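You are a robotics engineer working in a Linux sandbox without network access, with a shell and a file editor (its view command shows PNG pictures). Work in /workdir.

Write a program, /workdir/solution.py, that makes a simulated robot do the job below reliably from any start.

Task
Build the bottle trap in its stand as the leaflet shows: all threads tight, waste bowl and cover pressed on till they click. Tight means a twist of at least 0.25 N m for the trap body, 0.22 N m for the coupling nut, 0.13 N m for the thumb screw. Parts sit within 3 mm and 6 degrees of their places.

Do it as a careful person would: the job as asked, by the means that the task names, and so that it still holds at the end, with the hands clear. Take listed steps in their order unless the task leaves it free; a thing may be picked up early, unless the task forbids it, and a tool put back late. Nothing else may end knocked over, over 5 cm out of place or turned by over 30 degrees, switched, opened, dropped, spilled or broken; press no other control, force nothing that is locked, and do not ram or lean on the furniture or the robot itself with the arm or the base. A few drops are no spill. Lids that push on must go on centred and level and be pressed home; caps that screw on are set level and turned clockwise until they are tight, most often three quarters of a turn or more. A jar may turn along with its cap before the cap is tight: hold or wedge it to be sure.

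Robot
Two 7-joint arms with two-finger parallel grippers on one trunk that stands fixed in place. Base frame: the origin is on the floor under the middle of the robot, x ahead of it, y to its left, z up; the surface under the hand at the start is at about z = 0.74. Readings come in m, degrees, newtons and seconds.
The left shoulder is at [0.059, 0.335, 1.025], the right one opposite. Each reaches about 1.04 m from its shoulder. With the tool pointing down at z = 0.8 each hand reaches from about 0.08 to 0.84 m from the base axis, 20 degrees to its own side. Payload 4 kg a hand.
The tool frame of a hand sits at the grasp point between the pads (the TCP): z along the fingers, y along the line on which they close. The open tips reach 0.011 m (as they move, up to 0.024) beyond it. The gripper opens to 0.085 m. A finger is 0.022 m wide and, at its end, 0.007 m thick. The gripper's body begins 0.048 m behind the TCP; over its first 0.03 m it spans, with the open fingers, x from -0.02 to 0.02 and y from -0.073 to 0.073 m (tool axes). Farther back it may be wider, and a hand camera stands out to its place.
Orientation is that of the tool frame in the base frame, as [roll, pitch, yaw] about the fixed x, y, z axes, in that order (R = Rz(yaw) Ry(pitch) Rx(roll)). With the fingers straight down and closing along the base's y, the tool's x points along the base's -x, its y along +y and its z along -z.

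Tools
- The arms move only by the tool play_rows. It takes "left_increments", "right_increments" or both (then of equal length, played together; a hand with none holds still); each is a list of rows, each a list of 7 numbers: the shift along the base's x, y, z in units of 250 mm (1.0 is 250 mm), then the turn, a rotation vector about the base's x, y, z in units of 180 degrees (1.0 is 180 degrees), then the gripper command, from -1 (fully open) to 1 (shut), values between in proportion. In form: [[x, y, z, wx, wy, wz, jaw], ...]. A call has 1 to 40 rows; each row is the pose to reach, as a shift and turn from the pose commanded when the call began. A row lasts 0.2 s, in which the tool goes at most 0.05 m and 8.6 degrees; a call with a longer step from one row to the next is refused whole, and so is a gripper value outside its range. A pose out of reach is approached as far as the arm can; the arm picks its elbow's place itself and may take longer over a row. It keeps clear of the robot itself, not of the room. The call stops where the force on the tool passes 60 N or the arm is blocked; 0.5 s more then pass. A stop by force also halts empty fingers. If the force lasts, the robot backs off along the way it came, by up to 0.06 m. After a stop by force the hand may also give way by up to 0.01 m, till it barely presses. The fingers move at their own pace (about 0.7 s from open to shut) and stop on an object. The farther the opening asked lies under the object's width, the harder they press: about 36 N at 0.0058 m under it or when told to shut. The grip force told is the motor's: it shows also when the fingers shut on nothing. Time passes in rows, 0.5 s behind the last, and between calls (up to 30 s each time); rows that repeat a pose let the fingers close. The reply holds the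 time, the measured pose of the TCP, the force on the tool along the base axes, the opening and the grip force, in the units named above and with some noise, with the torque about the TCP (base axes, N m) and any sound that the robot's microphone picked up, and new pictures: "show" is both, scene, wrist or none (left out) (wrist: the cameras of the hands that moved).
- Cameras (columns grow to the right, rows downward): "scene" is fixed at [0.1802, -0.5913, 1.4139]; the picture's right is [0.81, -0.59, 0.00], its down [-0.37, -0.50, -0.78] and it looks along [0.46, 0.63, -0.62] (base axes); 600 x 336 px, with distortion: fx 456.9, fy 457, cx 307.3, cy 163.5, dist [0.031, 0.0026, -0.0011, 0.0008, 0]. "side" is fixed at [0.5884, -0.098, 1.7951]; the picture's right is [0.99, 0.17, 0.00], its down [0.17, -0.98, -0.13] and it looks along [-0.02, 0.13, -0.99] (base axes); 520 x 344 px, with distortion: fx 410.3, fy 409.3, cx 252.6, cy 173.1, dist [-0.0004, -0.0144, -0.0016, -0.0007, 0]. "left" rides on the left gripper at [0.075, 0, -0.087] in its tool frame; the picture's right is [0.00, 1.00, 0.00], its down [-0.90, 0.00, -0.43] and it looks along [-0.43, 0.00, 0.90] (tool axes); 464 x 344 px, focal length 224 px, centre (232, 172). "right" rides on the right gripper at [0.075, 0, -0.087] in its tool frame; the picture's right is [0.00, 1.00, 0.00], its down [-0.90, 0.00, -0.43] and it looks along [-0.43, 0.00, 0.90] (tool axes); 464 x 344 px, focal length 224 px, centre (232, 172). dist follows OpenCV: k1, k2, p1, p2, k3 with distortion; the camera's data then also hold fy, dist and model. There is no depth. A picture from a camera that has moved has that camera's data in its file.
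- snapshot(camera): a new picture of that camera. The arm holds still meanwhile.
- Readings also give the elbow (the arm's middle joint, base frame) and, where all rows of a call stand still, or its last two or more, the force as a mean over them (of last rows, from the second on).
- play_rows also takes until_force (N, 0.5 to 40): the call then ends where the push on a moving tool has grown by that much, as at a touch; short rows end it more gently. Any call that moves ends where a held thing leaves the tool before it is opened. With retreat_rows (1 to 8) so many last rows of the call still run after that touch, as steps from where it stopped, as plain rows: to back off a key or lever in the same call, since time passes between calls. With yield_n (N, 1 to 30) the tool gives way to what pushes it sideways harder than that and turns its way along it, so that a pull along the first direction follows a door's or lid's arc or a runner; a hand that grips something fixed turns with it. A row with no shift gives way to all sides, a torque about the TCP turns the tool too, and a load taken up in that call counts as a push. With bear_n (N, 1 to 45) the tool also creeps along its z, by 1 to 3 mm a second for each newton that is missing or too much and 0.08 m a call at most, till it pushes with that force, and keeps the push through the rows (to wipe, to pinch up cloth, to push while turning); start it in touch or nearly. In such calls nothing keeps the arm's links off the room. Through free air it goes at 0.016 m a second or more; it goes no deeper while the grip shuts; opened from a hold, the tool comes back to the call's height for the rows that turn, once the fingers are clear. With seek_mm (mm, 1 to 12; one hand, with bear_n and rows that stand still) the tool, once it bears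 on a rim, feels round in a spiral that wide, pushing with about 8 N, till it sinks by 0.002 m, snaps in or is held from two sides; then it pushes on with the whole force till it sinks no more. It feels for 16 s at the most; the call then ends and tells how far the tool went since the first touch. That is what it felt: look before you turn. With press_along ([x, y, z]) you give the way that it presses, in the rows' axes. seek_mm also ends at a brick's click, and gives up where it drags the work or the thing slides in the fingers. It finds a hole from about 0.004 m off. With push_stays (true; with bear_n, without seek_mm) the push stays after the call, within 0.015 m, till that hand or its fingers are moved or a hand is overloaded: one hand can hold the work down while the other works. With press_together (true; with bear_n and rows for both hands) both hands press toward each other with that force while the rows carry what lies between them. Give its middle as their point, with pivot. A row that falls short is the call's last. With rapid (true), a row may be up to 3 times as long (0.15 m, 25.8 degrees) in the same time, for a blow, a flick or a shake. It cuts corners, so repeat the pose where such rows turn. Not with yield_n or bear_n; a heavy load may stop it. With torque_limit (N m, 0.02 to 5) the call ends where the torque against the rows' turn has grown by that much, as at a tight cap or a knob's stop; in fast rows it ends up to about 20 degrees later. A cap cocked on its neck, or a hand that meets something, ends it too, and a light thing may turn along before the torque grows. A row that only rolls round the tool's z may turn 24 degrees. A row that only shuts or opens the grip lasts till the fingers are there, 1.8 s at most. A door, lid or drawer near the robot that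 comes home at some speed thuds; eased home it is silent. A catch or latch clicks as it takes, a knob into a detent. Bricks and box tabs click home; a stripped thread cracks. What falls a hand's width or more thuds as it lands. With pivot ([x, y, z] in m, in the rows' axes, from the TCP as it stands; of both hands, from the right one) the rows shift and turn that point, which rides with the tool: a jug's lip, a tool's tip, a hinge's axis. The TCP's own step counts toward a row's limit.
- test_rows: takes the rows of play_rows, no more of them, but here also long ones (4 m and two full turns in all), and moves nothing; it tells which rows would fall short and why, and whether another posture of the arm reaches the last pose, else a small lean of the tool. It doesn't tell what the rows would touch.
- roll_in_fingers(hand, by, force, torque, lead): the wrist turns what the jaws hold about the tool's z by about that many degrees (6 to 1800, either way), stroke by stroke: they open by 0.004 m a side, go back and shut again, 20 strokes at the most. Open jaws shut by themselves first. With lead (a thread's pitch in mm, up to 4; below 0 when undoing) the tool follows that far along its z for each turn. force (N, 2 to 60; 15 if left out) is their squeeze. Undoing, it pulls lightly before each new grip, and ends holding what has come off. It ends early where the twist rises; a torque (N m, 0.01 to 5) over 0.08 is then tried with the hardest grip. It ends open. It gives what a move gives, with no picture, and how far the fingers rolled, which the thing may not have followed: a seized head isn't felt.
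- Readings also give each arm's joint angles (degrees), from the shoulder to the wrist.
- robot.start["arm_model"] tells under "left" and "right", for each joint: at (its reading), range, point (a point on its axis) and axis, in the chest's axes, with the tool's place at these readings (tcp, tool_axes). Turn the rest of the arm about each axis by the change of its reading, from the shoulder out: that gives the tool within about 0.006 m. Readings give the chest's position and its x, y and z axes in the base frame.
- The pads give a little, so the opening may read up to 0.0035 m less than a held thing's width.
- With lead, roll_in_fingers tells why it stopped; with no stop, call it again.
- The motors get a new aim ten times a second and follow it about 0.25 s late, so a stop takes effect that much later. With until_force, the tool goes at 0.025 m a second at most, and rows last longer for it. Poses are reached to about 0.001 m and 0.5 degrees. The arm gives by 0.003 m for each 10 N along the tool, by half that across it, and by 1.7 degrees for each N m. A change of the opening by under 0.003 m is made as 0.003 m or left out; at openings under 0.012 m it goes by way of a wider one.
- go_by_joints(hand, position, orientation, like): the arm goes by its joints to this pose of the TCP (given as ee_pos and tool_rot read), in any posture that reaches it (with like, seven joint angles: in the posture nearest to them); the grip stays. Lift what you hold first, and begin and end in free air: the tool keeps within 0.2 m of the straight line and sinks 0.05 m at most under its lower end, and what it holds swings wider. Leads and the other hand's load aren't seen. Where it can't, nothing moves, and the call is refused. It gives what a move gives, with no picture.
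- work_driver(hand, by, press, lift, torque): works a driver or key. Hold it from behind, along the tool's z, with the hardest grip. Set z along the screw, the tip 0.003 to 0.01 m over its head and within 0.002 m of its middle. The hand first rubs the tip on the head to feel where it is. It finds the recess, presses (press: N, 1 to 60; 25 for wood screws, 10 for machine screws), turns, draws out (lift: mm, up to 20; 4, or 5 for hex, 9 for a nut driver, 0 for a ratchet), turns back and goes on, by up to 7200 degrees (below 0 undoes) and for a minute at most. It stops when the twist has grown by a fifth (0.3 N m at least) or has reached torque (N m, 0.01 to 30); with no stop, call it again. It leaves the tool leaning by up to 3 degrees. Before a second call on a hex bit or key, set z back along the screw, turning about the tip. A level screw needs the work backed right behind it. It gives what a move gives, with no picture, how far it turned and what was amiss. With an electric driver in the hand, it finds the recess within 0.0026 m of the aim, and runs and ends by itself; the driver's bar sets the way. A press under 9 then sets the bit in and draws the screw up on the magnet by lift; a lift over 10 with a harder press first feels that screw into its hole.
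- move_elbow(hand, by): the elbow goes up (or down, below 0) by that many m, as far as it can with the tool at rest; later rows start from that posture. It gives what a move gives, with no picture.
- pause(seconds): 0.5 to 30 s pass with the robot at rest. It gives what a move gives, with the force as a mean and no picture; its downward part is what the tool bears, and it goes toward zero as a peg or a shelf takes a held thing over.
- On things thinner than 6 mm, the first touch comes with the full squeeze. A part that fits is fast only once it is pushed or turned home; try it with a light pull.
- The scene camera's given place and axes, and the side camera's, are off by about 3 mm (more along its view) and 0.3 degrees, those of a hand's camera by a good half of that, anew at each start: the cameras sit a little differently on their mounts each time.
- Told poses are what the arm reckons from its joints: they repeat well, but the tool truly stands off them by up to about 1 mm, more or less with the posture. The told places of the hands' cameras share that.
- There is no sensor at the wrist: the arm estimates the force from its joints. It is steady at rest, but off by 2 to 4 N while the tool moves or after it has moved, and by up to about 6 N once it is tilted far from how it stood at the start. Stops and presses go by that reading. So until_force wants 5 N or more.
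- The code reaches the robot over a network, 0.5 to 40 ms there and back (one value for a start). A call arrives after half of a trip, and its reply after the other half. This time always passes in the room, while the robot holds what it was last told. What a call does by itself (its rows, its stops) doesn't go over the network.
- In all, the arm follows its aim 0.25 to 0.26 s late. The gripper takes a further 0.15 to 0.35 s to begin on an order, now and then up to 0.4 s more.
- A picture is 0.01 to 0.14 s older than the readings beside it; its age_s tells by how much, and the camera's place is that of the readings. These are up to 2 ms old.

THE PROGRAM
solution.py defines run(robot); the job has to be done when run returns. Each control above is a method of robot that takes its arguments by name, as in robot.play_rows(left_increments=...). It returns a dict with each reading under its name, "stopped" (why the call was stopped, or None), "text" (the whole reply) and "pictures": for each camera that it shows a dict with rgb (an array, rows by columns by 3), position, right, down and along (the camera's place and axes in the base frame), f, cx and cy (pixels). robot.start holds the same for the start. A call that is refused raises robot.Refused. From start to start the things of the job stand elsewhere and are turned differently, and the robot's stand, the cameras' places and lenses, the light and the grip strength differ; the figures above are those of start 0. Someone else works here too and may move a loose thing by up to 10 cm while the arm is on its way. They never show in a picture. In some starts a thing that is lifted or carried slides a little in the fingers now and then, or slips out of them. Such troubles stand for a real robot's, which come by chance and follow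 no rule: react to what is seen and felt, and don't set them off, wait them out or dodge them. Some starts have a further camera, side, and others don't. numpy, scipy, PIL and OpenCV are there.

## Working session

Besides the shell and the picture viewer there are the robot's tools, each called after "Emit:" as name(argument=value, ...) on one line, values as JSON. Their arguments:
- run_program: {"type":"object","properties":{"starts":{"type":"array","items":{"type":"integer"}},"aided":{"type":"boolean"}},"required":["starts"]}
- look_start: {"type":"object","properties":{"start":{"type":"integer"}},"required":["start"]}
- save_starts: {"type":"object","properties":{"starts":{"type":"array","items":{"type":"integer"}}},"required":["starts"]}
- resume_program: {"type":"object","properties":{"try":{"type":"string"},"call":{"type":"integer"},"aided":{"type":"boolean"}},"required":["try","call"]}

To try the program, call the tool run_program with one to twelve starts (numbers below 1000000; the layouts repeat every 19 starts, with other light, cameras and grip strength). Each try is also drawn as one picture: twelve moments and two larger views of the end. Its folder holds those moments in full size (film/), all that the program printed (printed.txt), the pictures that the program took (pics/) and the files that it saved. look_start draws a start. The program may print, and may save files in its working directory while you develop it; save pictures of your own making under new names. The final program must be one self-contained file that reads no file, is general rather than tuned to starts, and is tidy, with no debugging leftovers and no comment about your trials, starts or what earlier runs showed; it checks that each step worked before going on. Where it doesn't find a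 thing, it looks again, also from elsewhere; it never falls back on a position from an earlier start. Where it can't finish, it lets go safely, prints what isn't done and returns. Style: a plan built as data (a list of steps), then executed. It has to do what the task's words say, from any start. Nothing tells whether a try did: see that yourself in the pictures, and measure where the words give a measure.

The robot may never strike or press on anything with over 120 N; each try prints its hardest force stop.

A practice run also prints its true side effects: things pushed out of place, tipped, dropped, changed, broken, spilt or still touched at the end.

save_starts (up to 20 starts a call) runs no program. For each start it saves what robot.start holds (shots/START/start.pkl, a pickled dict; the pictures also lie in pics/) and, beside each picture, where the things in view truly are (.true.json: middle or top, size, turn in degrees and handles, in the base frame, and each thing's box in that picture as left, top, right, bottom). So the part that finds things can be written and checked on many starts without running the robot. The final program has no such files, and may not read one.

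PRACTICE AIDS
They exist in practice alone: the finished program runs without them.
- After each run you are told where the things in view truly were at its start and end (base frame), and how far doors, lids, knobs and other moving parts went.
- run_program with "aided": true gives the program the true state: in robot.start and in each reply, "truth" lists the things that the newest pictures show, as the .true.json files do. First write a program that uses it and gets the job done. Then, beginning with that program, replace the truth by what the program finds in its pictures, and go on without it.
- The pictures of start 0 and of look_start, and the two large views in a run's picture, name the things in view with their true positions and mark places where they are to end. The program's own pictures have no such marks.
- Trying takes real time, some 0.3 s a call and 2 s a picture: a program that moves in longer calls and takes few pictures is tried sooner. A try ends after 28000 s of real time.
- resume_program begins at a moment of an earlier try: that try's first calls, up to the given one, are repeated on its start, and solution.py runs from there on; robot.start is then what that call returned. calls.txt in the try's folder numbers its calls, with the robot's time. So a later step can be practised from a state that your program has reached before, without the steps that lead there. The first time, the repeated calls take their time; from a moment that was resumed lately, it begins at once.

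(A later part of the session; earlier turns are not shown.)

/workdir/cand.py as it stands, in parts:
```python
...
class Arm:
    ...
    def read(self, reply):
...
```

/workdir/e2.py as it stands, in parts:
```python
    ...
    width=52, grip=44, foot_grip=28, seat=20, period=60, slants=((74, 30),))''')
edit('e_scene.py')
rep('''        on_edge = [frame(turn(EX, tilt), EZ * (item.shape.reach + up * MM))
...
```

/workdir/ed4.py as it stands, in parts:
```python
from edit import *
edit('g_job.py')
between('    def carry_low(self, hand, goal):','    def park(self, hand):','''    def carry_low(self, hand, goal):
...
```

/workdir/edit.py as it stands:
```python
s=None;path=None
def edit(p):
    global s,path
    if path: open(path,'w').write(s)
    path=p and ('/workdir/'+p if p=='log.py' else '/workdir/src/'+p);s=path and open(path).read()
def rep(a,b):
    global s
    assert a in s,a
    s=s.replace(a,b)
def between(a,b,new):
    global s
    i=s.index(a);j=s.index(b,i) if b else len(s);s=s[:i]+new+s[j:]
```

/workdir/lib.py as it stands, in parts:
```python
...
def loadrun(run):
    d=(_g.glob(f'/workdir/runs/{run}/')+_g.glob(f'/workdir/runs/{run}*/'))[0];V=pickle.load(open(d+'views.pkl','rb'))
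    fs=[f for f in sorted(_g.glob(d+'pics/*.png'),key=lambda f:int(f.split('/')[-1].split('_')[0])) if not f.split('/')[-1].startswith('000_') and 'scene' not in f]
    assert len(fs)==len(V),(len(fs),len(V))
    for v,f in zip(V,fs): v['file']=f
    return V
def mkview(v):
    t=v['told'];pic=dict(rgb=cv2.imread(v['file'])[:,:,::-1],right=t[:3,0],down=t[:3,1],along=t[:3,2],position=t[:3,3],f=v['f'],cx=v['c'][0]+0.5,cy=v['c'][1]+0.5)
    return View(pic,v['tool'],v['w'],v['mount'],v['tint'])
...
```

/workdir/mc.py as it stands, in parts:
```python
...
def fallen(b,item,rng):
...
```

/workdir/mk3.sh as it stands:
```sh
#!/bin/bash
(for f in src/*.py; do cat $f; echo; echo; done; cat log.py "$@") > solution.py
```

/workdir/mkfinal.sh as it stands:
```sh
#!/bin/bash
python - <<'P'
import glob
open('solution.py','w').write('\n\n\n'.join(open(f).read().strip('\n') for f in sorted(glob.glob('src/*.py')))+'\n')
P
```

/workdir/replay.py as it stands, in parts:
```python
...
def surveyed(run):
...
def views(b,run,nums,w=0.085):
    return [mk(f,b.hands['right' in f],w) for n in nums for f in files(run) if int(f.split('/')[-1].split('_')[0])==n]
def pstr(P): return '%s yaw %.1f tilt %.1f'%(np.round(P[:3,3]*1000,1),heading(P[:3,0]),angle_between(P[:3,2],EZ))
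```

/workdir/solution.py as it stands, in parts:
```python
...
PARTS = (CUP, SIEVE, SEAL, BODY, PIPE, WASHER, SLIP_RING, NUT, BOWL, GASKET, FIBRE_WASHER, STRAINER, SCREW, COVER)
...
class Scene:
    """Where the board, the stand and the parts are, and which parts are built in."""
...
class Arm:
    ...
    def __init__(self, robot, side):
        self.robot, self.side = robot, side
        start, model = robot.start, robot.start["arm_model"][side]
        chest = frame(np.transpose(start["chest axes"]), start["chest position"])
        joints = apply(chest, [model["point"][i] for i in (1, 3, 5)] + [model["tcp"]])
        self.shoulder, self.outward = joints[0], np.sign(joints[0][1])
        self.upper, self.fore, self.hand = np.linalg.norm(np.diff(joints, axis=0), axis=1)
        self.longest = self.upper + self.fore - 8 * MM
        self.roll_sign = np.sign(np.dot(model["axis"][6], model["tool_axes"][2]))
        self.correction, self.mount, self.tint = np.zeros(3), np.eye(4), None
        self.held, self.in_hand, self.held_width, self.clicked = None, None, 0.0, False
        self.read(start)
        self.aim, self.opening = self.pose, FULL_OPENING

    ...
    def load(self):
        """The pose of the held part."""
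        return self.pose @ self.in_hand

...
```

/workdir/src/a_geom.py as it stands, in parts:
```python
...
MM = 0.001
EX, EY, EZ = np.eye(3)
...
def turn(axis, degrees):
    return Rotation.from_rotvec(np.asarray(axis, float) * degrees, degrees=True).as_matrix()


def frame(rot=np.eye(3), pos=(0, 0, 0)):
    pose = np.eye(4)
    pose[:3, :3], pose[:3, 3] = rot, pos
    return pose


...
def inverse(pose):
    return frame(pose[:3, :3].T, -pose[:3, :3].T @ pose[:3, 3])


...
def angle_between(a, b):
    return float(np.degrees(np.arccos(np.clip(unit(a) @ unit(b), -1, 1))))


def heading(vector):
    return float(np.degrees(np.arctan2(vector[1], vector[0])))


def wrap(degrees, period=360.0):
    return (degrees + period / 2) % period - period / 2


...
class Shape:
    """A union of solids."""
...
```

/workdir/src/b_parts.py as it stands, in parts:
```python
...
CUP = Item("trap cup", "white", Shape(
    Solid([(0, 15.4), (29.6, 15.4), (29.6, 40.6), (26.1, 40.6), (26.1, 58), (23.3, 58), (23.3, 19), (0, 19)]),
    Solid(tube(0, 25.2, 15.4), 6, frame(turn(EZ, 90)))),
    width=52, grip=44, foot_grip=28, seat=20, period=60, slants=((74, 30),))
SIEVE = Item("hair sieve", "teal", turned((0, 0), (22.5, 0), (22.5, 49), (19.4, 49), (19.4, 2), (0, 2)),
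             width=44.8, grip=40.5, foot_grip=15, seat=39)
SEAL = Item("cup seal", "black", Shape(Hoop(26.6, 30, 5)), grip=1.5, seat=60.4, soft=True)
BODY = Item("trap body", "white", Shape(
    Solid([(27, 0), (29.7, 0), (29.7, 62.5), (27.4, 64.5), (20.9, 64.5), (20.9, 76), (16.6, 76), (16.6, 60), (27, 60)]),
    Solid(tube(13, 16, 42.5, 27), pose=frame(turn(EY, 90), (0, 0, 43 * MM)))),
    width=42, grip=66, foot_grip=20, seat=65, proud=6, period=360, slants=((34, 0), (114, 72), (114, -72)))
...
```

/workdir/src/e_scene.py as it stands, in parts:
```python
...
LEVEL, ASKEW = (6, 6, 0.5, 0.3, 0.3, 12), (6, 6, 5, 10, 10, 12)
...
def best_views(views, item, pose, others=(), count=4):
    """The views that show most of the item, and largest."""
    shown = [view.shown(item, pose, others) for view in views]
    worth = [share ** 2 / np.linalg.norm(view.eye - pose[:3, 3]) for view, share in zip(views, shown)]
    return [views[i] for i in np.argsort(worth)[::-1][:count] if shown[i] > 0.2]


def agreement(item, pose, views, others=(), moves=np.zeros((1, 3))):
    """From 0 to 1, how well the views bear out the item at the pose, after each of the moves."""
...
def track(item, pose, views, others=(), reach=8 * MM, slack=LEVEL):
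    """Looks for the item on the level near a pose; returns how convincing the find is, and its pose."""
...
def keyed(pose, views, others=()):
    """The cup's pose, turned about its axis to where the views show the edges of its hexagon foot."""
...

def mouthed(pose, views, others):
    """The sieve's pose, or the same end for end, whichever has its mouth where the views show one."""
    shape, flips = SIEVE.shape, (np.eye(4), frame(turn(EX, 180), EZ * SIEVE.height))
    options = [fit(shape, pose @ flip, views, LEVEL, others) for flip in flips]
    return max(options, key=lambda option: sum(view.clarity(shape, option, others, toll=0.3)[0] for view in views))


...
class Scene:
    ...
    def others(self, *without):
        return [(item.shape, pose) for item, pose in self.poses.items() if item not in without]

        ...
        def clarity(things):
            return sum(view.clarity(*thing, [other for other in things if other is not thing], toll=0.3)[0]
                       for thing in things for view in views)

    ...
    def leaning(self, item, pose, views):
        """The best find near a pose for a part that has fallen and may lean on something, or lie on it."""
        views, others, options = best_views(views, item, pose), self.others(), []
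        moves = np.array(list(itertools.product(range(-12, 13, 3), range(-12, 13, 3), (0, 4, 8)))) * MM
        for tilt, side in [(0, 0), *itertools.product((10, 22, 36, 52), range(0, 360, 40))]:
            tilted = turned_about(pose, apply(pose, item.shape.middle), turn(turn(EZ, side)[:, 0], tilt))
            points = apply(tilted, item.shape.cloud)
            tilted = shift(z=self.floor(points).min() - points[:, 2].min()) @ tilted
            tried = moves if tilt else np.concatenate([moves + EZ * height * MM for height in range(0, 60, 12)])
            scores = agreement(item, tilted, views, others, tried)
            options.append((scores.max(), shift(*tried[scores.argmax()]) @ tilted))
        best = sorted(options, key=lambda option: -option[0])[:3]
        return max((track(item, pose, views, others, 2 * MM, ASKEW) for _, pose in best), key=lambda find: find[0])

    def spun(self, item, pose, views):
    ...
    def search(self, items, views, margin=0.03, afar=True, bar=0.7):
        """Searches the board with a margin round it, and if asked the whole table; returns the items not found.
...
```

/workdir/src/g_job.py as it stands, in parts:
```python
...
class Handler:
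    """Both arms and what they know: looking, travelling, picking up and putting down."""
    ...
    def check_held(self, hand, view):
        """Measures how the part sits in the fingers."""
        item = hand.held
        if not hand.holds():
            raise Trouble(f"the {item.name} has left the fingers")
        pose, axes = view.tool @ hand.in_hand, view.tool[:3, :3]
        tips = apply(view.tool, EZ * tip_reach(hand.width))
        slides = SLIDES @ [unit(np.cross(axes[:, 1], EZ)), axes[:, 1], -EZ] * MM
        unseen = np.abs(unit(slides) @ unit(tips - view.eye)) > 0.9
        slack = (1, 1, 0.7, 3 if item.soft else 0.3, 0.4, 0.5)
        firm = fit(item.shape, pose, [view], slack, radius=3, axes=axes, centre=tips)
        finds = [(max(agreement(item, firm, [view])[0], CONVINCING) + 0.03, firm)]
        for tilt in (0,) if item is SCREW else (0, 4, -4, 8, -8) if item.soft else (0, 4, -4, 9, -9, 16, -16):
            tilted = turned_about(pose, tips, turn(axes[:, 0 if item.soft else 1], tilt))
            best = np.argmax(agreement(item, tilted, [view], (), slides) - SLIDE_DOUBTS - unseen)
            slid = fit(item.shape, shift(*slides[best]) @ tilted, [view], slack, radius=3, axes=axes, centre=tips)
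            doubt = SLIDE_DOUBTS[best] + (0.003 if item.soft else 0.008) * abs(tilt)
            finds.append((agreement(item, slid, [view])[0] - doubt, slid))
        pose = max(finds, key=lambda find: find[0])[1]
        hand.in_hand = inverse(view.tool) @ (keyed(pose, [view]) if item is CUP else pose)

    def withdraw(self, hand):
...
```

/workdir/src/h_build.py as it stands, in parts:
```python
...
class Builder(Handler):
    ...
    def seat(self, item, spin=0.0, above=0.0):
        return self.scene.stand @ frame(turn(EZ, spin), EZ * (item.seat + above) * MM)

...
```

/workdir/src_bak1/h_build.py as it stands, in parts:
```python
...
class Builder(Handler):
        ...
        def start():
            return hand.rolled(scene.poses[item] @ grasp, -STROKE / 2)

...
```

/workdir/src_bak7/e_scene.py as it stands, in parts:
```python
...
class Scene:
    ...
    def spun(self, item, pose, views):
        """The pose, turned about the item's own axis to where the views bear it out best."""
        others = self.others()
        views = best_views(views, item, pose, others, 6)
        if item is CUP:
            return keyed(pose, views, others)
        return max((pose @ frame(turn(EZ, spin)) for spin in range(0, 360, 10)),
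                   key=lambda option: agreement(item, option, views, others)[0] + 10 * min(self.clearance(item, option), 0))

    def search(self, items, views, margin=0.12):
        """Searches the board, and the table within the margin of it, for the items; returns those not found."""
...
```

```bash
cd /workdir; cat > e3.py <<'E'
from edit import *
edit('e_scene.py')
rep('''def mouthed(pose''','''def spouted(pose, view):
    """The trap body's pose, turned a little about its axis if the view shows its outlet clearly better there."""
    barrel, outlet = (Shape(solid) for solid in BODY.shape.solids)
    spins = np.arange(-15, 15.1, 0.5)
    options = [pose @ frame(turn(EZ, spin)) for spin in spins]
    scores = [view.clarity(outlet, option, [(barrel, pose)], toll=0.3)[0] for option in options]
    return options[np.argmax(ndimage.gaussian_filter1d(scores, 1.5) - 0.4 * np.abs(spins))]


def mouthed(pose''')
edit(None)
E
PYTHONPATH=. python e3.py; cat > r4.py <<'E'
exec(open('replay.py').read())
import sys
ds=sorted(_g.glob('runs/07[1]_*'))+sorted(_g.glob('runs/06[5-8]_*'))
for d in ds[int(sys.argv[1])::3]:
    try: V=loadrun(d.split('/')[1])
    except Exception as e: continue
    for v in V:
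        if v['held']=='trap body':
            view=mkview(v);h=type('H',(),{})();h.held=BODY;h.in_hand=v['in_hand'];h.width=v['w'];h.holds=lambda:True
            if angle_between((view.tool@h.in_hand)[:3,2],EZ)>20: continue
            Handler.check_held(None,h,view);P=view.tool@h.in_hand;Q=spouted(P,view)
            t=v['truth'].get('trap body',{})
            off=[wrap(heading(spouted(P@frame(turn(EZ,s)),view)[:3,0])-t['yaw']) for s in (-6,6)]
            print('pitch %2.0f'%angle_between(h.in_hand[:3,2],-EZ),'outlet %4.0f'%heading(h.in_hand[:3,0]),'err %5.1f -> %5.1f'%(wrap(heading(P[:3,0])-t['yaw']),wrap(heading(Q[:3,0])-t['yaw'])),np.round(off,1),d[5:])
E
nproc; for i in 0 1 2; do python r4.py $i > o$i.txt & done; wait; cat o0.txt o1.txt o2.txt | sort
```

```text
2
pitch  0 outlet    0 err   0.2 ->   0.7 [0.7 0.7] 071_start138
pitch  0 outlet   -0 err   0.2 ->   0.2 [0.2 0.2] 065_start84
pitch  0 outlet   -0 err   0.2 ->   0.2 [0.2 0.2] 067_start103
pitch  0 outlet   -0 err   0.3 ->   0.3 [0.3 0.3] 071_start141
pitch  0 outlet   -0 err  -0.2 ->  -0.2 [-0.2 -0.2] 068_start119
pitch  0 outlet   15 err   0.6 ->   0.6 [0.6 0.6] 066_start90
pitch  0 outlet  -14 err  -0.5 ->  -0.5 [-0.5 -0.5] 067_start105
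pitch  0 outlet  -14 err  -0.6 ->  -0.6 [-0.6 -0.6] 067_start108
pitch  0 outlet  -15 err   0.1 ->   0.1 [0.1 0.1] 066_start92
pitch  0 outlet  -15 err   0.1 ->   0.1 [0.1 0.1] 068_start116
pitch  0 outlet  -15 err   0.4 ->   0.4 [0.4 0.4] 068_start111
pitch  0 outlet  -15 err   1.7 ->  -0.8 [-0.8 -0.8] 065_start86
pitch  0 outlet  -15 err  -0.0 ->  -0.0 [-0. -0.] 065_start78
pitch  0 outlet  -15 err  -0.1 ->  -0.1 [-0.1 -0.1] 066_start97
pitch  0 outlet  -15 err  -0.1 ->  -0.1 [-0.1 -0.1] 068_start112
pitch  0 outlet  -15 err  -0.8 ->  -0.8 [-0.8 -0.8] 068_start113
pitch  0 outlet  -16 err   0.3 ->   0.3 [0.3 0.3] 067_start101
pitch  0 outlet  -29 err  -1.6 ->  -0.1 [-0.1 -0.1] 067_start104
pitch  0 outlet  -30 err   0.2 ->   0.2 [0.2 0.2] 071_start145
pitch  0 outlet  -30 err   0.3 ->   0.3 [0.3 0.3] 071_start147
pitch  0 outlet  -30 err  -0.0 ->  -0.0 [-0. -0.] 065_start82
pitch  0 outlet  -30 err  -0.1 ->  -0.6 [-0.6 -0.6] 065_start85
pitch  0 outlet  -30 err  -0.2 ->  -0.2 [-0.2 -0.2] 068_start110
pitch  0 outlet  -30 err  -0.3 ->  -0.3 [-0.3 -0.3] 066_start95
pitch  0 outlet  -30 err  -0.3 ->  -1.3 [-1.3 -1.3] 066_start89
pitch  0 outlet  -30 err  -0.4 ->  -0.4 [-0.4 -0.4] 066_start91
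pitch  0 outlet  -30 err  -0.6 ->  -0.6 [-0.6 -0.6] 067_start107
pitch  0 outlet  -31 err  -0.2 ->  -0.2 [-0.2 -0.2] 071_start142
pitch  0 outlet  -31 err  -0.4 ->  -0.4 [-0.4 -0.4] 071_start146
pitch  0 outlet  -31 err  -0.6 ->  -0.6 [-0.6 -0.1] 067_start109
pitch  0 outlet  -31 err  -0.6 ->  -0.6 [-0.6 -0.6] 068_start114
pitch  0 outlet  -45 err   0.1 ->   0.1 [0.1 0.1] 066_start90
pitch  0 outlet  -45 err  -0.0 ->  -0.5 [-0.5 -0.5] 067_start102
pitch  0 outlet  -45 err  -0.5 ->  -0.5 [-0.5 -0.5] 071_start143
pitch  0 outlet  -45 err  -0.7 ->  -0.7 [-0.7 -0.7] 071_start140
pitch  0 outlet  -45 err  -1.1 ->  -1.6 [-1.6 -1.6] 066_start94
pitch  0 outlet  -45 err  -4.6 ->   0.4 [0.4 0.4] 066_start93
pitch  0 outlet  -60 err  -0.0 ->  -0.0 [-0. -0.] 068_start115
pitch  0 outlet  -60 err  -0.1 ->  -0.1 [-0.1 -0.1] 066_start96
pitch  0 outlet  140 err  -0.2 ->  -0.2 [-0.7  5.8] 065_start81
pitch  0 outlet  165 err   0.1 ->   0.1 [0.1 0.1] 071_start144
pitch  0 outlet  165 err  -0.0 ->  -0.0 [-0. -0.] 066_start98
pitch  0 outlet  165 err  -0.1 ->  -0.1 [-0.1 -0.1] 065_start87
pitch  0 outlet  165 err  -0.1 ->  -0.1 [-0.1 -0.1] 067_start106
pitch  0 outlet  165 err  -0.1 ->  -0.1 [-0.6 -0.1] 065_start79
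pitch  0 outlet  165 err  -0.2 ->  -0.2 [-0.2 -0.2] 068_start117
pitch  0 outlet  165 err  -0.2 ->  -0.2 [-0.2 -0.2] 068_start118
pitch  0 outlet  165 err  -0.3 ->  -0.3 [-0.3  0.2] 071_start137
pitch  0 outlet -165 err   0.0 ->   0.0 [0. 0.] 065_start80
pitch  3 outlet  150 err  -0.1 ->  -0.1 [-0.6 -0.1] 065_start81
pitch  4 outlet  -31 err  -2.7 ->  -0.7 [-0.7 -0.7] 065_start88
pitch 44 outlet  -82 err  -0.6 ->  -0.6 [-0.6 -0.6] 067_start101
pitch 45 outlet  -80 err  -2.9 ->  -0.9 [-0.9 -0.4] 066_start94
pitch 45 outlet  -81 err   0.3 ->   0.3 [0.3 0.3] 065_start87
pitch 45 outlet  -81 err   0.3 ->   0.3 [0.3 0.3] 068_start117
pitch 45 outlet  -81 err  -0.5 ->   0.5 [0.5 0.5] 067_start106
pitch 45 outlet  -81 err  -0.9 ->  -0.9 [-0.9 -0.9] 068_start113
pitch 45 outlet  -82 err   0.2 ->   0.2 [0.2 0.7] 065_start80
pitch 45 outlet  -82 err  -0.1 ->  -0.1 [-0.1 -0.1] 066_start90
pitch 45 outlet  -82 err  -0.2 ->  -0.2 [-0.2 -0.2] 068_start118
pitch 45 outlet  -82 err  -0.2 ->  -0.2 [-0.2 -0.2] 071_start137
pitch 60 outlet   82 err  -0.9 ->   1.6 [1.6 1.6] 071_start138
pitch 60 outlet   95 err  -0.7 ->   2.3 [2.3 2.3] 067_start105
pitch 60 outlet   96 err  -0.9 ->  -0.4 [-0.4 -0.4] 065_start86
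pitch 60 outlet   96 err  -0.9 ->  -0.9 [-0.9 -0.9] 066_start98
pitch 60 outlet   96 err  -1.1 ->  -0.6 [-0.6 -0.6] 065_start79
pitch 60 outlet   97 err  -0.9 ->  -0.9 [-0.9 -0.9] 071_start144
pitch 60 outlet   97 err  -2.2 ->  -3.2 [-3.7 -3.2] 071_start143
pitch 75 outlet   87 err   1.6 ->  -2.9 [-2.9 -2.9] 068_start119
pitch 75 outlet   92 err   0.4 ->  -2.1 [-2.6 -2.1] 071_start141
pitch 75 outlet   93 err   0.2 ->   0.7 [-17.8   5.7] 065_start84
pitch 75 outlet   93 err   1.0 ->   1.5 [1.5 1.5] 067_start103
pitch 75 outlet   93 err  -0.8 ->   0.2 [0.2 0.2] 068_start116
pitch 75 outlet   93 err  -0.8 ->  -1.3 [-1.3 -1.3] 071_start146
pitch 75 outlet   93 err  -0.9 ->   3.6 [3.6 4.1] 066_start97
pitch 75 outlet   93 err  -1.0 ->  -1.0 [-1. -1.] 066_start91
pitch 75 outlet   93 err  -1.1 ->  -1.1 [-1.1 -1.1] 068_start110
pitch 75 outlet   93 err  -1.8 ->  -1.8 [-1.8 -1.8] 066_start90
pitch 75 outlet   93 err  -1.8 ->  -1.8 [-1.8 -1.8] 067_start108
pitch 75 outlet   93 err  -1.9 ->  -1.4 [-1.4 -1.4] 065_start82
pitch 75 outlet   93 err  -1.9 ->  -1.9 [-1.9 -1.9] 071_start147
pitch 75 outlet   94 err  -1.0 ->  -1.0 [-1. -1.] 068_start111
pitch 75 outlet   94 err  -1.1 ->  -1.1 [-1.6 -1.1] 066_start89
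pitch 75 outlet   94 err  -2.0 ->  -1.5 [-1.5 -1.5] 067_start109
pitch 75 outlet   94 err  11.2 ->   0.7 [0.7 2.2] 068_start112
pitch 75 outlet   95 err   0.7 ->   3.2 [-14.3   7.2] 066_start92
pitch 75 outlet   97 err   1.1 ->  -0.9 [-0.9 -0.9] 066_start93
```

```bash
cd /workdir; cat > e4.py <<'E'
from edit import *
edit('g_job.py')
rep('''        hand.in_hand = inverse(view.tool) @ (keyed(pose, [view]) if item is CUP else pose)
''','''        if item is CUP:
            pose = keyed(pose, [view])
        elif item is BODY and angle_between(pose[:3, 2], -axes[:, 2]) < 50:
            pose = spouted(pose, view)
        hand.in_hand = inverse(view.tool) @ pose
''')
edit('e_scene.py')
rep('''        return max((track(item, pose, views, others, 2 * MM, ASKEW) for _, pose in best), key=lambda find: find[0])
''','''        finds = [track(item, pose, views, others, 2 * MM, ASKEW) for _, pose in best]
        for _ in range(2):
            finds.append(track(item, max(finds, key=lambda find: find[0])[1], views, others, 8 * MM, ASKEW))
        return max(finds, key=lambda find: find[0])
''')
edit(None)
E
PYTHONPATH=. python e4.py; cat > r2.py <<'E'
exec(open('replay.py').read())
import sys
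run='073_start163';t=time.time();b=surveyed(run);sc=b.scene
for it in (CUP,SIEVE,SEAL): sc.poses[it]=b.seat(it);sc.built.append(it)
sc.fallen.add(BODY)
if sys.argv[1]=='0': BODY.__dict__['landings']=[]
for nums in ([360,363,366,371],[375,378,382,386],[360,363,366,371,375,378,382,386,392,395,398,402,407,410,413,417,422,425,428,432]):
    V=views(b,run,nums,0.085);t=time.time()
    sc.poses.pop(BODY,None)
    print([i.name for i in sc.search([BODY],V,bar=0.5)],time.time()-t)
    if BODY in sc.poses:
        P=sc.poses[BODY];print(pstr(P),agreement(BODY,P,best_views(V,BODY,P,sc.others(BODY)),sc.others(BODY)))
E
python r2.py 0 > o0.txt & python r2.py 1 > o1.txt; wait; cat o0.txt o1.txt
```

```text
[] 28.108031034469604
[548.6  84.1 772.8] yaw 163.8 tilt 33.5 [0.723]
['trap body'] 31.00339674949646
[] 55.346537590026855
[543.1 125.6 797.1] yaw 167.6 tilt 69.8 [0.449]
[] 24.392585277557373
[548.1  83.2 772.4] yaw 165.4 tilt 32.8 [0.804]
[] 26.039671659469604
[548.3  83.1 772.3] yaw 164.9 tilt 32.6 [0.826]
[] 43.45389461517334
[548.2  83.2 772.4] yaw 165.3 tilt 32.7 [0.816]
```

```bash
cd /workdir; cat > hack.py <<'E'
_search=Scene.search
def search1(sc,items,views,**k):
    if items is PARTS:
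        for it in (CUP,SIEVE,SEAL):
            sc.poses[it]=sc.stand@frame(np.eye(3),EZ*it.seat*MM);sc.built.append(it);sc.scores[it]=0.75
        sc.scores[BODY]=0.83;sc.fallen.add(BODY)
        return _search(sc,[p for p in PARTS if p not in (CUP,SIEVE,SEAL,BODY)],views,**k)+[BODY]
    return _search(sc,items,views,**k)
Scene.search=search1
PLAN=PLAN[:5]
_run2=run
def run(robot):
    robot.start.update({**START0,**robot.start})
    _run2(robot)
E
python - <<'E'
import pickle,numpy as np
s=pickle.load(open('shots/11/start.pkl','rb'))
d={k:s[k] for k in ('arm_model','chest axes','chest position')}
def cl(x):
    if isinstance(x,dict): return {k:cl(v) for k,v in x.items()}
    return np.asarray(x).tolist() if not isinstance(x,str) else x
open('hack0.py','w').write('START0='+repr(cl(d))+'\n')
E
./mk3.sh hack0.py hack.py; python -c "import ast;ast.parse(open('solution.py').read())"; sed -n 300,312p runs/073_start163/calls.txt
```

```text
300 507.3 s play_rows
301 511.3 s play_rows
302 513.8 s play_rows
303 514.8 s pause
304 515.8 s pause
305 516.7 s play_rows
306 517.8 s play_rows
307 522.1 s play_rows
308 523.1 s play_rows
309 527.5 s play_rows
310 529.1 s move_elbow
311 530.1 s pause
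312 530.1 s snapshot
```

Emit:
resume_program(try="073_start163", call=308, aided=true)

```text
start 163: the program ran to its end; ended at 890 s after 209 calls; force stops 0; side effects: none; picture: runs/074_start163/film.png
truly, at the start (base frame, m): trap cup middle [0.511, 0.081, 0.785], turned -90.0 degrees; hair sieve middle [0.513, -0.009, 0.78], turned 91.0 degrees; cup seal middle [0.691, 0.081, 0.765], turned -90.0 degrees; dip pipe middle [0.719, 0.259, 0.819], turned -106.0 degrees; pipe washer middle [0.511, 0.171, 0.766], turned -90.0 degrees; slip ring middle [0.511, 0.256, 0.765], turned -90.0 degrees; waste gasket middle [0.601, -0.179, 0.765], turned -90.0 degrees; fibre washer middle [0.691, -0.179, 0.765], turned -90.0 degrees; waste strainer middle [0.514, -0.335, 0.765], turned -65.0 degrees; trap body middle [0.695, 0.187, 0.781], turned 175.0 degrees; coupling nut middle [0.587, 0.249, 0.77], turned -57.0 degrees; waste bowl middle [0.696, -0.363, 0.78], turned -54.0 degrees; thumb screw middle [0.637, -0.235, 0.765], turned 30.0 degrees; waste cover middle [0.691, -0.269, 0.765], turned -90.0 degrees; trap stand middle [0.636, -0.049, 0.773], turned -90.0 degrees; trap parts board middle [0.596, -0.049, 0.759], turned -90.0 degrees
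truly, at the end (base frame, m): trap cup middle [0.637, -0.048, 0.805], turned -93.0 degrees; hair sieve middle [0.637, -0.048, 0.819], turned 150.0 degrees; cup seal middle [0.636, -0.048, 0.818], turned -124.0 degrees; dip pipe middle [0.719, 0.259, 0.819], turned -106.0 degrees; pipe washer middle [0.511, 0.171, 0.766], turned -90.0 degrees; slip ring middle [0.511, 0.256, 0.765], turned -90.0 degrees; waste gasket middle [0.601, -0.179, 0.765], turned -90.0 degrees; fibre washer middle [0.691, -0.179, 0.765], turned -90.0 degrees; waste strainer middle [0.514, -0.335, 0.765], turned -65.0 degrees; trap body middle [0.637, -0.068, 0.859], turned -89.0 degrees; coupling nut middle [0.587, 0.249, 0.77], turned -57.0 degrees; waste bowl middle [0.696, -0.363, 0.78], turned -54.0 degrees; thumb screw middle [0.639, -0.237, 0.765], turned -49.0 degrees; waste cover middle [0.691, -0.269, 0.765], turned -90.0 degrees; cup divider middle [0.643, 0.584, 0.806], turned -90.0 degrees; brown mailer left front ear middle [0.47, -0.611, 0.741], turned to -0.0 degrees (shut 90.0, open 0.0)
truly, parts that move: brown mailer left inner wall turns from 90 (shut) to 0 (open) degrees: 0 at the start, 0 to 0 on the way, 0 at the end; brown mailer left front ear turns from 90 (shut) to 0 (open) degrees: -0 at the start, -0 to -0 on the way, -0 at the end
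The bottle trap is built.
```

```bash
cd /workdir; tail -n +18 runs/074_start163/log.txt | cut -c1-200 | head -50; ./mkfinal.sh; awk 'length>120' solution.py; python -m pyflakes solution.py; cp solution.py final_v4.py; md5sum solution.py; diff final_v3.py final_v4.py
```

```text
      coupling nut   0.89 [585.5 249.  756.4] yaw 2.1 tilt 0.1 TRUE [587. 249.] yaw -57.0 tilt 0 z [0.756, 0.785]
      fibre washer   0.82 [ 690.8 -179.5  763.3] yaw 0.0 tilt 0.0 TRUE [ 691. -179.] yaw -90.0 tilt 0 z [0.763, 0.767]
      waste gasket   0.81 [ 600.4 -179.6  763.3] yaw -0.0 tilt 0.0 TRUE [ 601. -179.] yaw -90.0 tilt 0 z [0.763, 0.768]
      waste cover    0.80 [ 690.9 -270.   756.3] yaw -0.1 tilt 0.0 TRUE [ 691. -269.] yaw -90.0 tilt 0 z [0.756, 0.775]
      waste strainer 0.77 [ 513.4 -336.3  756.3] yaw -0.0 tilt 0.1 TRUE [ 514. -335.] yaw -65.0 tilt 0 z [0.756, 0.775]
      waste bowl     0.72 [ 695.6 -364.1  756.3] yaw 0.0 tilt 0.1 TRUE [ 696. -363.] yaw -54.0 tilt 0 z [0.756, 0.804]
      dip pipe       0.72 [717.7 259.8 756.3] yaw 3.0 tilt 0.1 TRUE [719. 259.] yaw -106.0 tilt 0 z [0.756, 0.883]
      slip ring      0.67 [509.4 256.5 763.3] yaw -0.0 tilt 0.0 TRUE [511. 256.] yaw -90.0 tilt 0 z [0.763, 0.768]
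      thumb screw    0.64 [ 655.3 -224.2  764.9] yaw 131.3 tilt 90.0 TRUE [ 639. -238.] yaw -49.0 tilt 90 z [0.754, 0.776]
      pipe washer    0.61 [509.3 171.2 763.3] yaw -0.0 tilt 0.0 TRUE [511. 171.] yaw -90.0 tilt 0 z [0.763, 0.77]
      trap body      0.83 [548.5  83.  772.4] yaw 165.1 tilt 32.9 TRUE [513.  93.] yaw 166.0 tilt 32 z [0.734, 0.852]
 stand [635.4 -49.2 755.7] yaw 0.1 tilt 0.0TRUE [636. -49.] yaw -90.0 tilt 0 z [0.756, 0.79]
  63  699.4  place ==== trap cup
  63  699.4  place ==== hair sieve
  63  699.4  place ==== cup seal
  63  699.4  place ==== trap body
  63  699.4    pick trap body right pitch 0 w 42 cost 4.5 posture [  0.54  45.75 101.85] -> [  0.67  79.96 -80.9 ]
  69  710.1      confirm: 0.74/0.83 [549.1  82.7 772.4] yaw 165.5 tilt 32.8 TRUE [513.  93.] yaw 166.0 tilt 32 z [0.734, 0.852]
  72  712.1      confirm: 0.72/0.83 [549.   83.1 772.4] yaw 165.7 tilt 32.8 TRUE [513.  93.] yaw 166.0 tilt 32 z [0.734, 0.852]
  88  726.9      grip: r [502.   93.1 846.7] F[-1.4  0.2 -4.2] T[-0.18 -0.28 -0.14] w 42.0 g 35
  92  737.0      ! move_elbow None
  93  737.8    carry_low: True [ 651.6 -100.6  903.4] from axis 54
  96  740.2    check_held: in hand [ 0.2  0.3 88.7] axis [  0.3   -0.23 -57.3 ] | [ 652.7 -101.2  862.7] yaw -75.7 tilt 0.1 TRUE [ 653. -101.] yaw -76.0 tilt 1 z [0.862, 0.939]
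  96  740.2    find_tower: shown 0.57 stand 0.77 yaw 0.1/-90.0 | trap cup 0.59 [635.2 -49.1 775.7] yaw 0.1 tilt 0.0 TRUE [636. -48.] yaw -90.0 tilt 0 z [0.776, 0.834]
 106  752.1      ! play_rows stopped in row 12 (right hand): the force on the tool changed by as much as was asked; the commanded pose now 
 106  752.1    feel: True r [635.5 -49.6 915.9] F[-2.5  1.   1.2] T[-0.12 -0.07  0.01] w 42.0 g 36 goal [635.4 -49.7 911.4] foot 827.2
 106  752.1    let_go  part [634.9 -49.2 827.2] yaw -76.0 tilt 0.3
 110  755.3    inspect: True 0.74 [636.2 -49.5 827.2] yaw -75.9 tilt 0.2 vs [635.2 -49.1 826.7] TRUE [636. -49.] yaw -76.0 tilt 0 z [0.827, 0.903]
 110  755.3  screw ==== trap body
 112  759.2    ! move_elbow None
 114  760.2    find_tower: shown 0.57 stand 0.80 yaw 0.1/-90.0 | trap body 0.74 [636.1 -50.  826.7] yaw -76.0 tilt 0.0 TRUE [636. -49.] yaw -76.0 tilt 0 z [0.827, 0.903]
 128  777.7    stroke: twist 0.00 left 810 r [635.4 -50.2 913.5] F[-0.6  1.8 -1.5] T[-0.17  0.15 -0.12] w 52.3 g 0 yaw -109.2
 141  796.8    stroke: twist 0.00 left 540 r [635.4 -49.5 911.5] F[-1.9  0.9 -0.8] T[-0.06  0.01 -0.09] w 52.3 g 0 yaw -108.9
 154  816.2    stroke: twist 0.00 left 270 r [635.8 -49.4 910.6] F[-0.2  1.1 -0.9] T[-0.1   0.09 -0.01] w 52.3 g 0 yaw -108.8
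 180  854.5    stroke: twist 0.73 left 0 r [636.2 -49.3 907.8] F[-3.7  1.3 -0.8] T[-0.23 -0.25 -0.18] w 52.3 g 0 yaw -122.8
 192  868.9      ! play_rows stopped in row 3 (right hand): the torque grew by the amount asked; the commanded pose is now the measured one
 204  881.8    stroke: twist 0.72 left 0 r [639.8 -51.2 907.7] F[-3.2  1.2 -0.9] T[-0.25 -0.33 -0.11] w 52.3 g 0 yaw 146.4
 209  889.7  ! move_elbow None
 209  889.7  settle [0.3 0.2 0.4 0.3 0.3 0.8 0.5 0.5 0.9]
95d99ea660bb770dedaf8f555ad1c82f  solution.py
266a267
>     slants: tuple = ()       # how far and which way it tilts when it is propped on what sticks out of it
291a293,299
>     @cached_property
>     def landings(self):
>         """The further ways it can come to rest after a fall: a ring on its edge, another part aslant."""
>         if self.is_ring:
>             return [frame(turn(EX, tilt), EZ * (self.shape.reach + up * MM)) for tilt, up in ((75, 0), (88, 12))]
>         return [self.shape.settled(turn(EZ, toward) @ turn(EY, -tilt) @ -EZ) for tilt, toward in self.slants]
> 
304c312,313
<     Solid(tube(0, 25.2, 15.4), 6, frame(turn(EZ, 90)))), width=52, grip=44, foot_grip=28, seat=20, period=60)
---
>     Solid(tube(0, 25.2, 15.4), 6, frame(turn(EZ, 90)))),
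>     width=52, grip=44, foot_grip=28, seat=20, period=60, slants=((74, 30),))
311c320
<     width=42, grip=66, foot_grip=20, seat=65, proud=6, period=360)
---
>     width=42, grip=66, foot_grip=20, seat=65, proud=6, period=360, slants=((34, 0), (114, 72), (114, -72)))
781a791,799
> def spouted(pose, view):
>     """The trap body's pose, turned a little about its axis if the view shows its outlet clearly better there."""
>     barrel, outlet = (Shape(solid) for solid in BODY.shape.solids)
>     spins = np.arange(-15, 15.1, 0.5)
>     options = [pose @ frame(turn(EZ, spin)) for spin in spins]
>     scores = [view.clarity(outlet, option, [(barrel, pose)], toll=0.3)[0] for option in options]
>     return options[np.argmax(ndimage.gaussian_filter1d(scores, 1.5) - 0.4 * np.abs(spins))]
> 
> 
891c909,912
<         return max((track(item, pose, views, others, 2 * MM, ASKEW) for _, pose in best), key=lambda find: find[0])
---
>         finds = [track(item, pose, views, others, 2 * MM, ASKEW) for _, pose in best]
>         for _ in range(2):
>             finds.append(track(item, max(finds, key=lambda find: find[0])[1], views, others, 8 * MM, ASKEW))
>         return max(finds, key=lambda find: find[0])
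918,920c939
<         on_edge = [frame(turn(EX, tilt), EZ * (item.shape.reach + up * MM))
<                    for tilt, up in ((75, 0), (88, 12)) if mishap and item.is_ring]
<         for rest, (ground, where, doubt) in itertools.product(item.rests + on_edge, districts):
---
>         for rest, (ground, where, doubt) in itertools.product(item.rests + item.landings * mishap, districts):
1566c1585,1589
<         hand.in_hand = inverse(view.tool) @ (keyed(pose, [view]) if item is CUP else pose)
---
>         if item is CUP:
>             pose = keyed(pose, [view])
>         elif item is BODY and angle_between(pose[:3, 2], -axes[:, 2]) < 50:
>             pose = spouted(pose, view)
>         hand.in_hand = inverse(view.tool) @ pose
python3.13: No module named pyflakes
```

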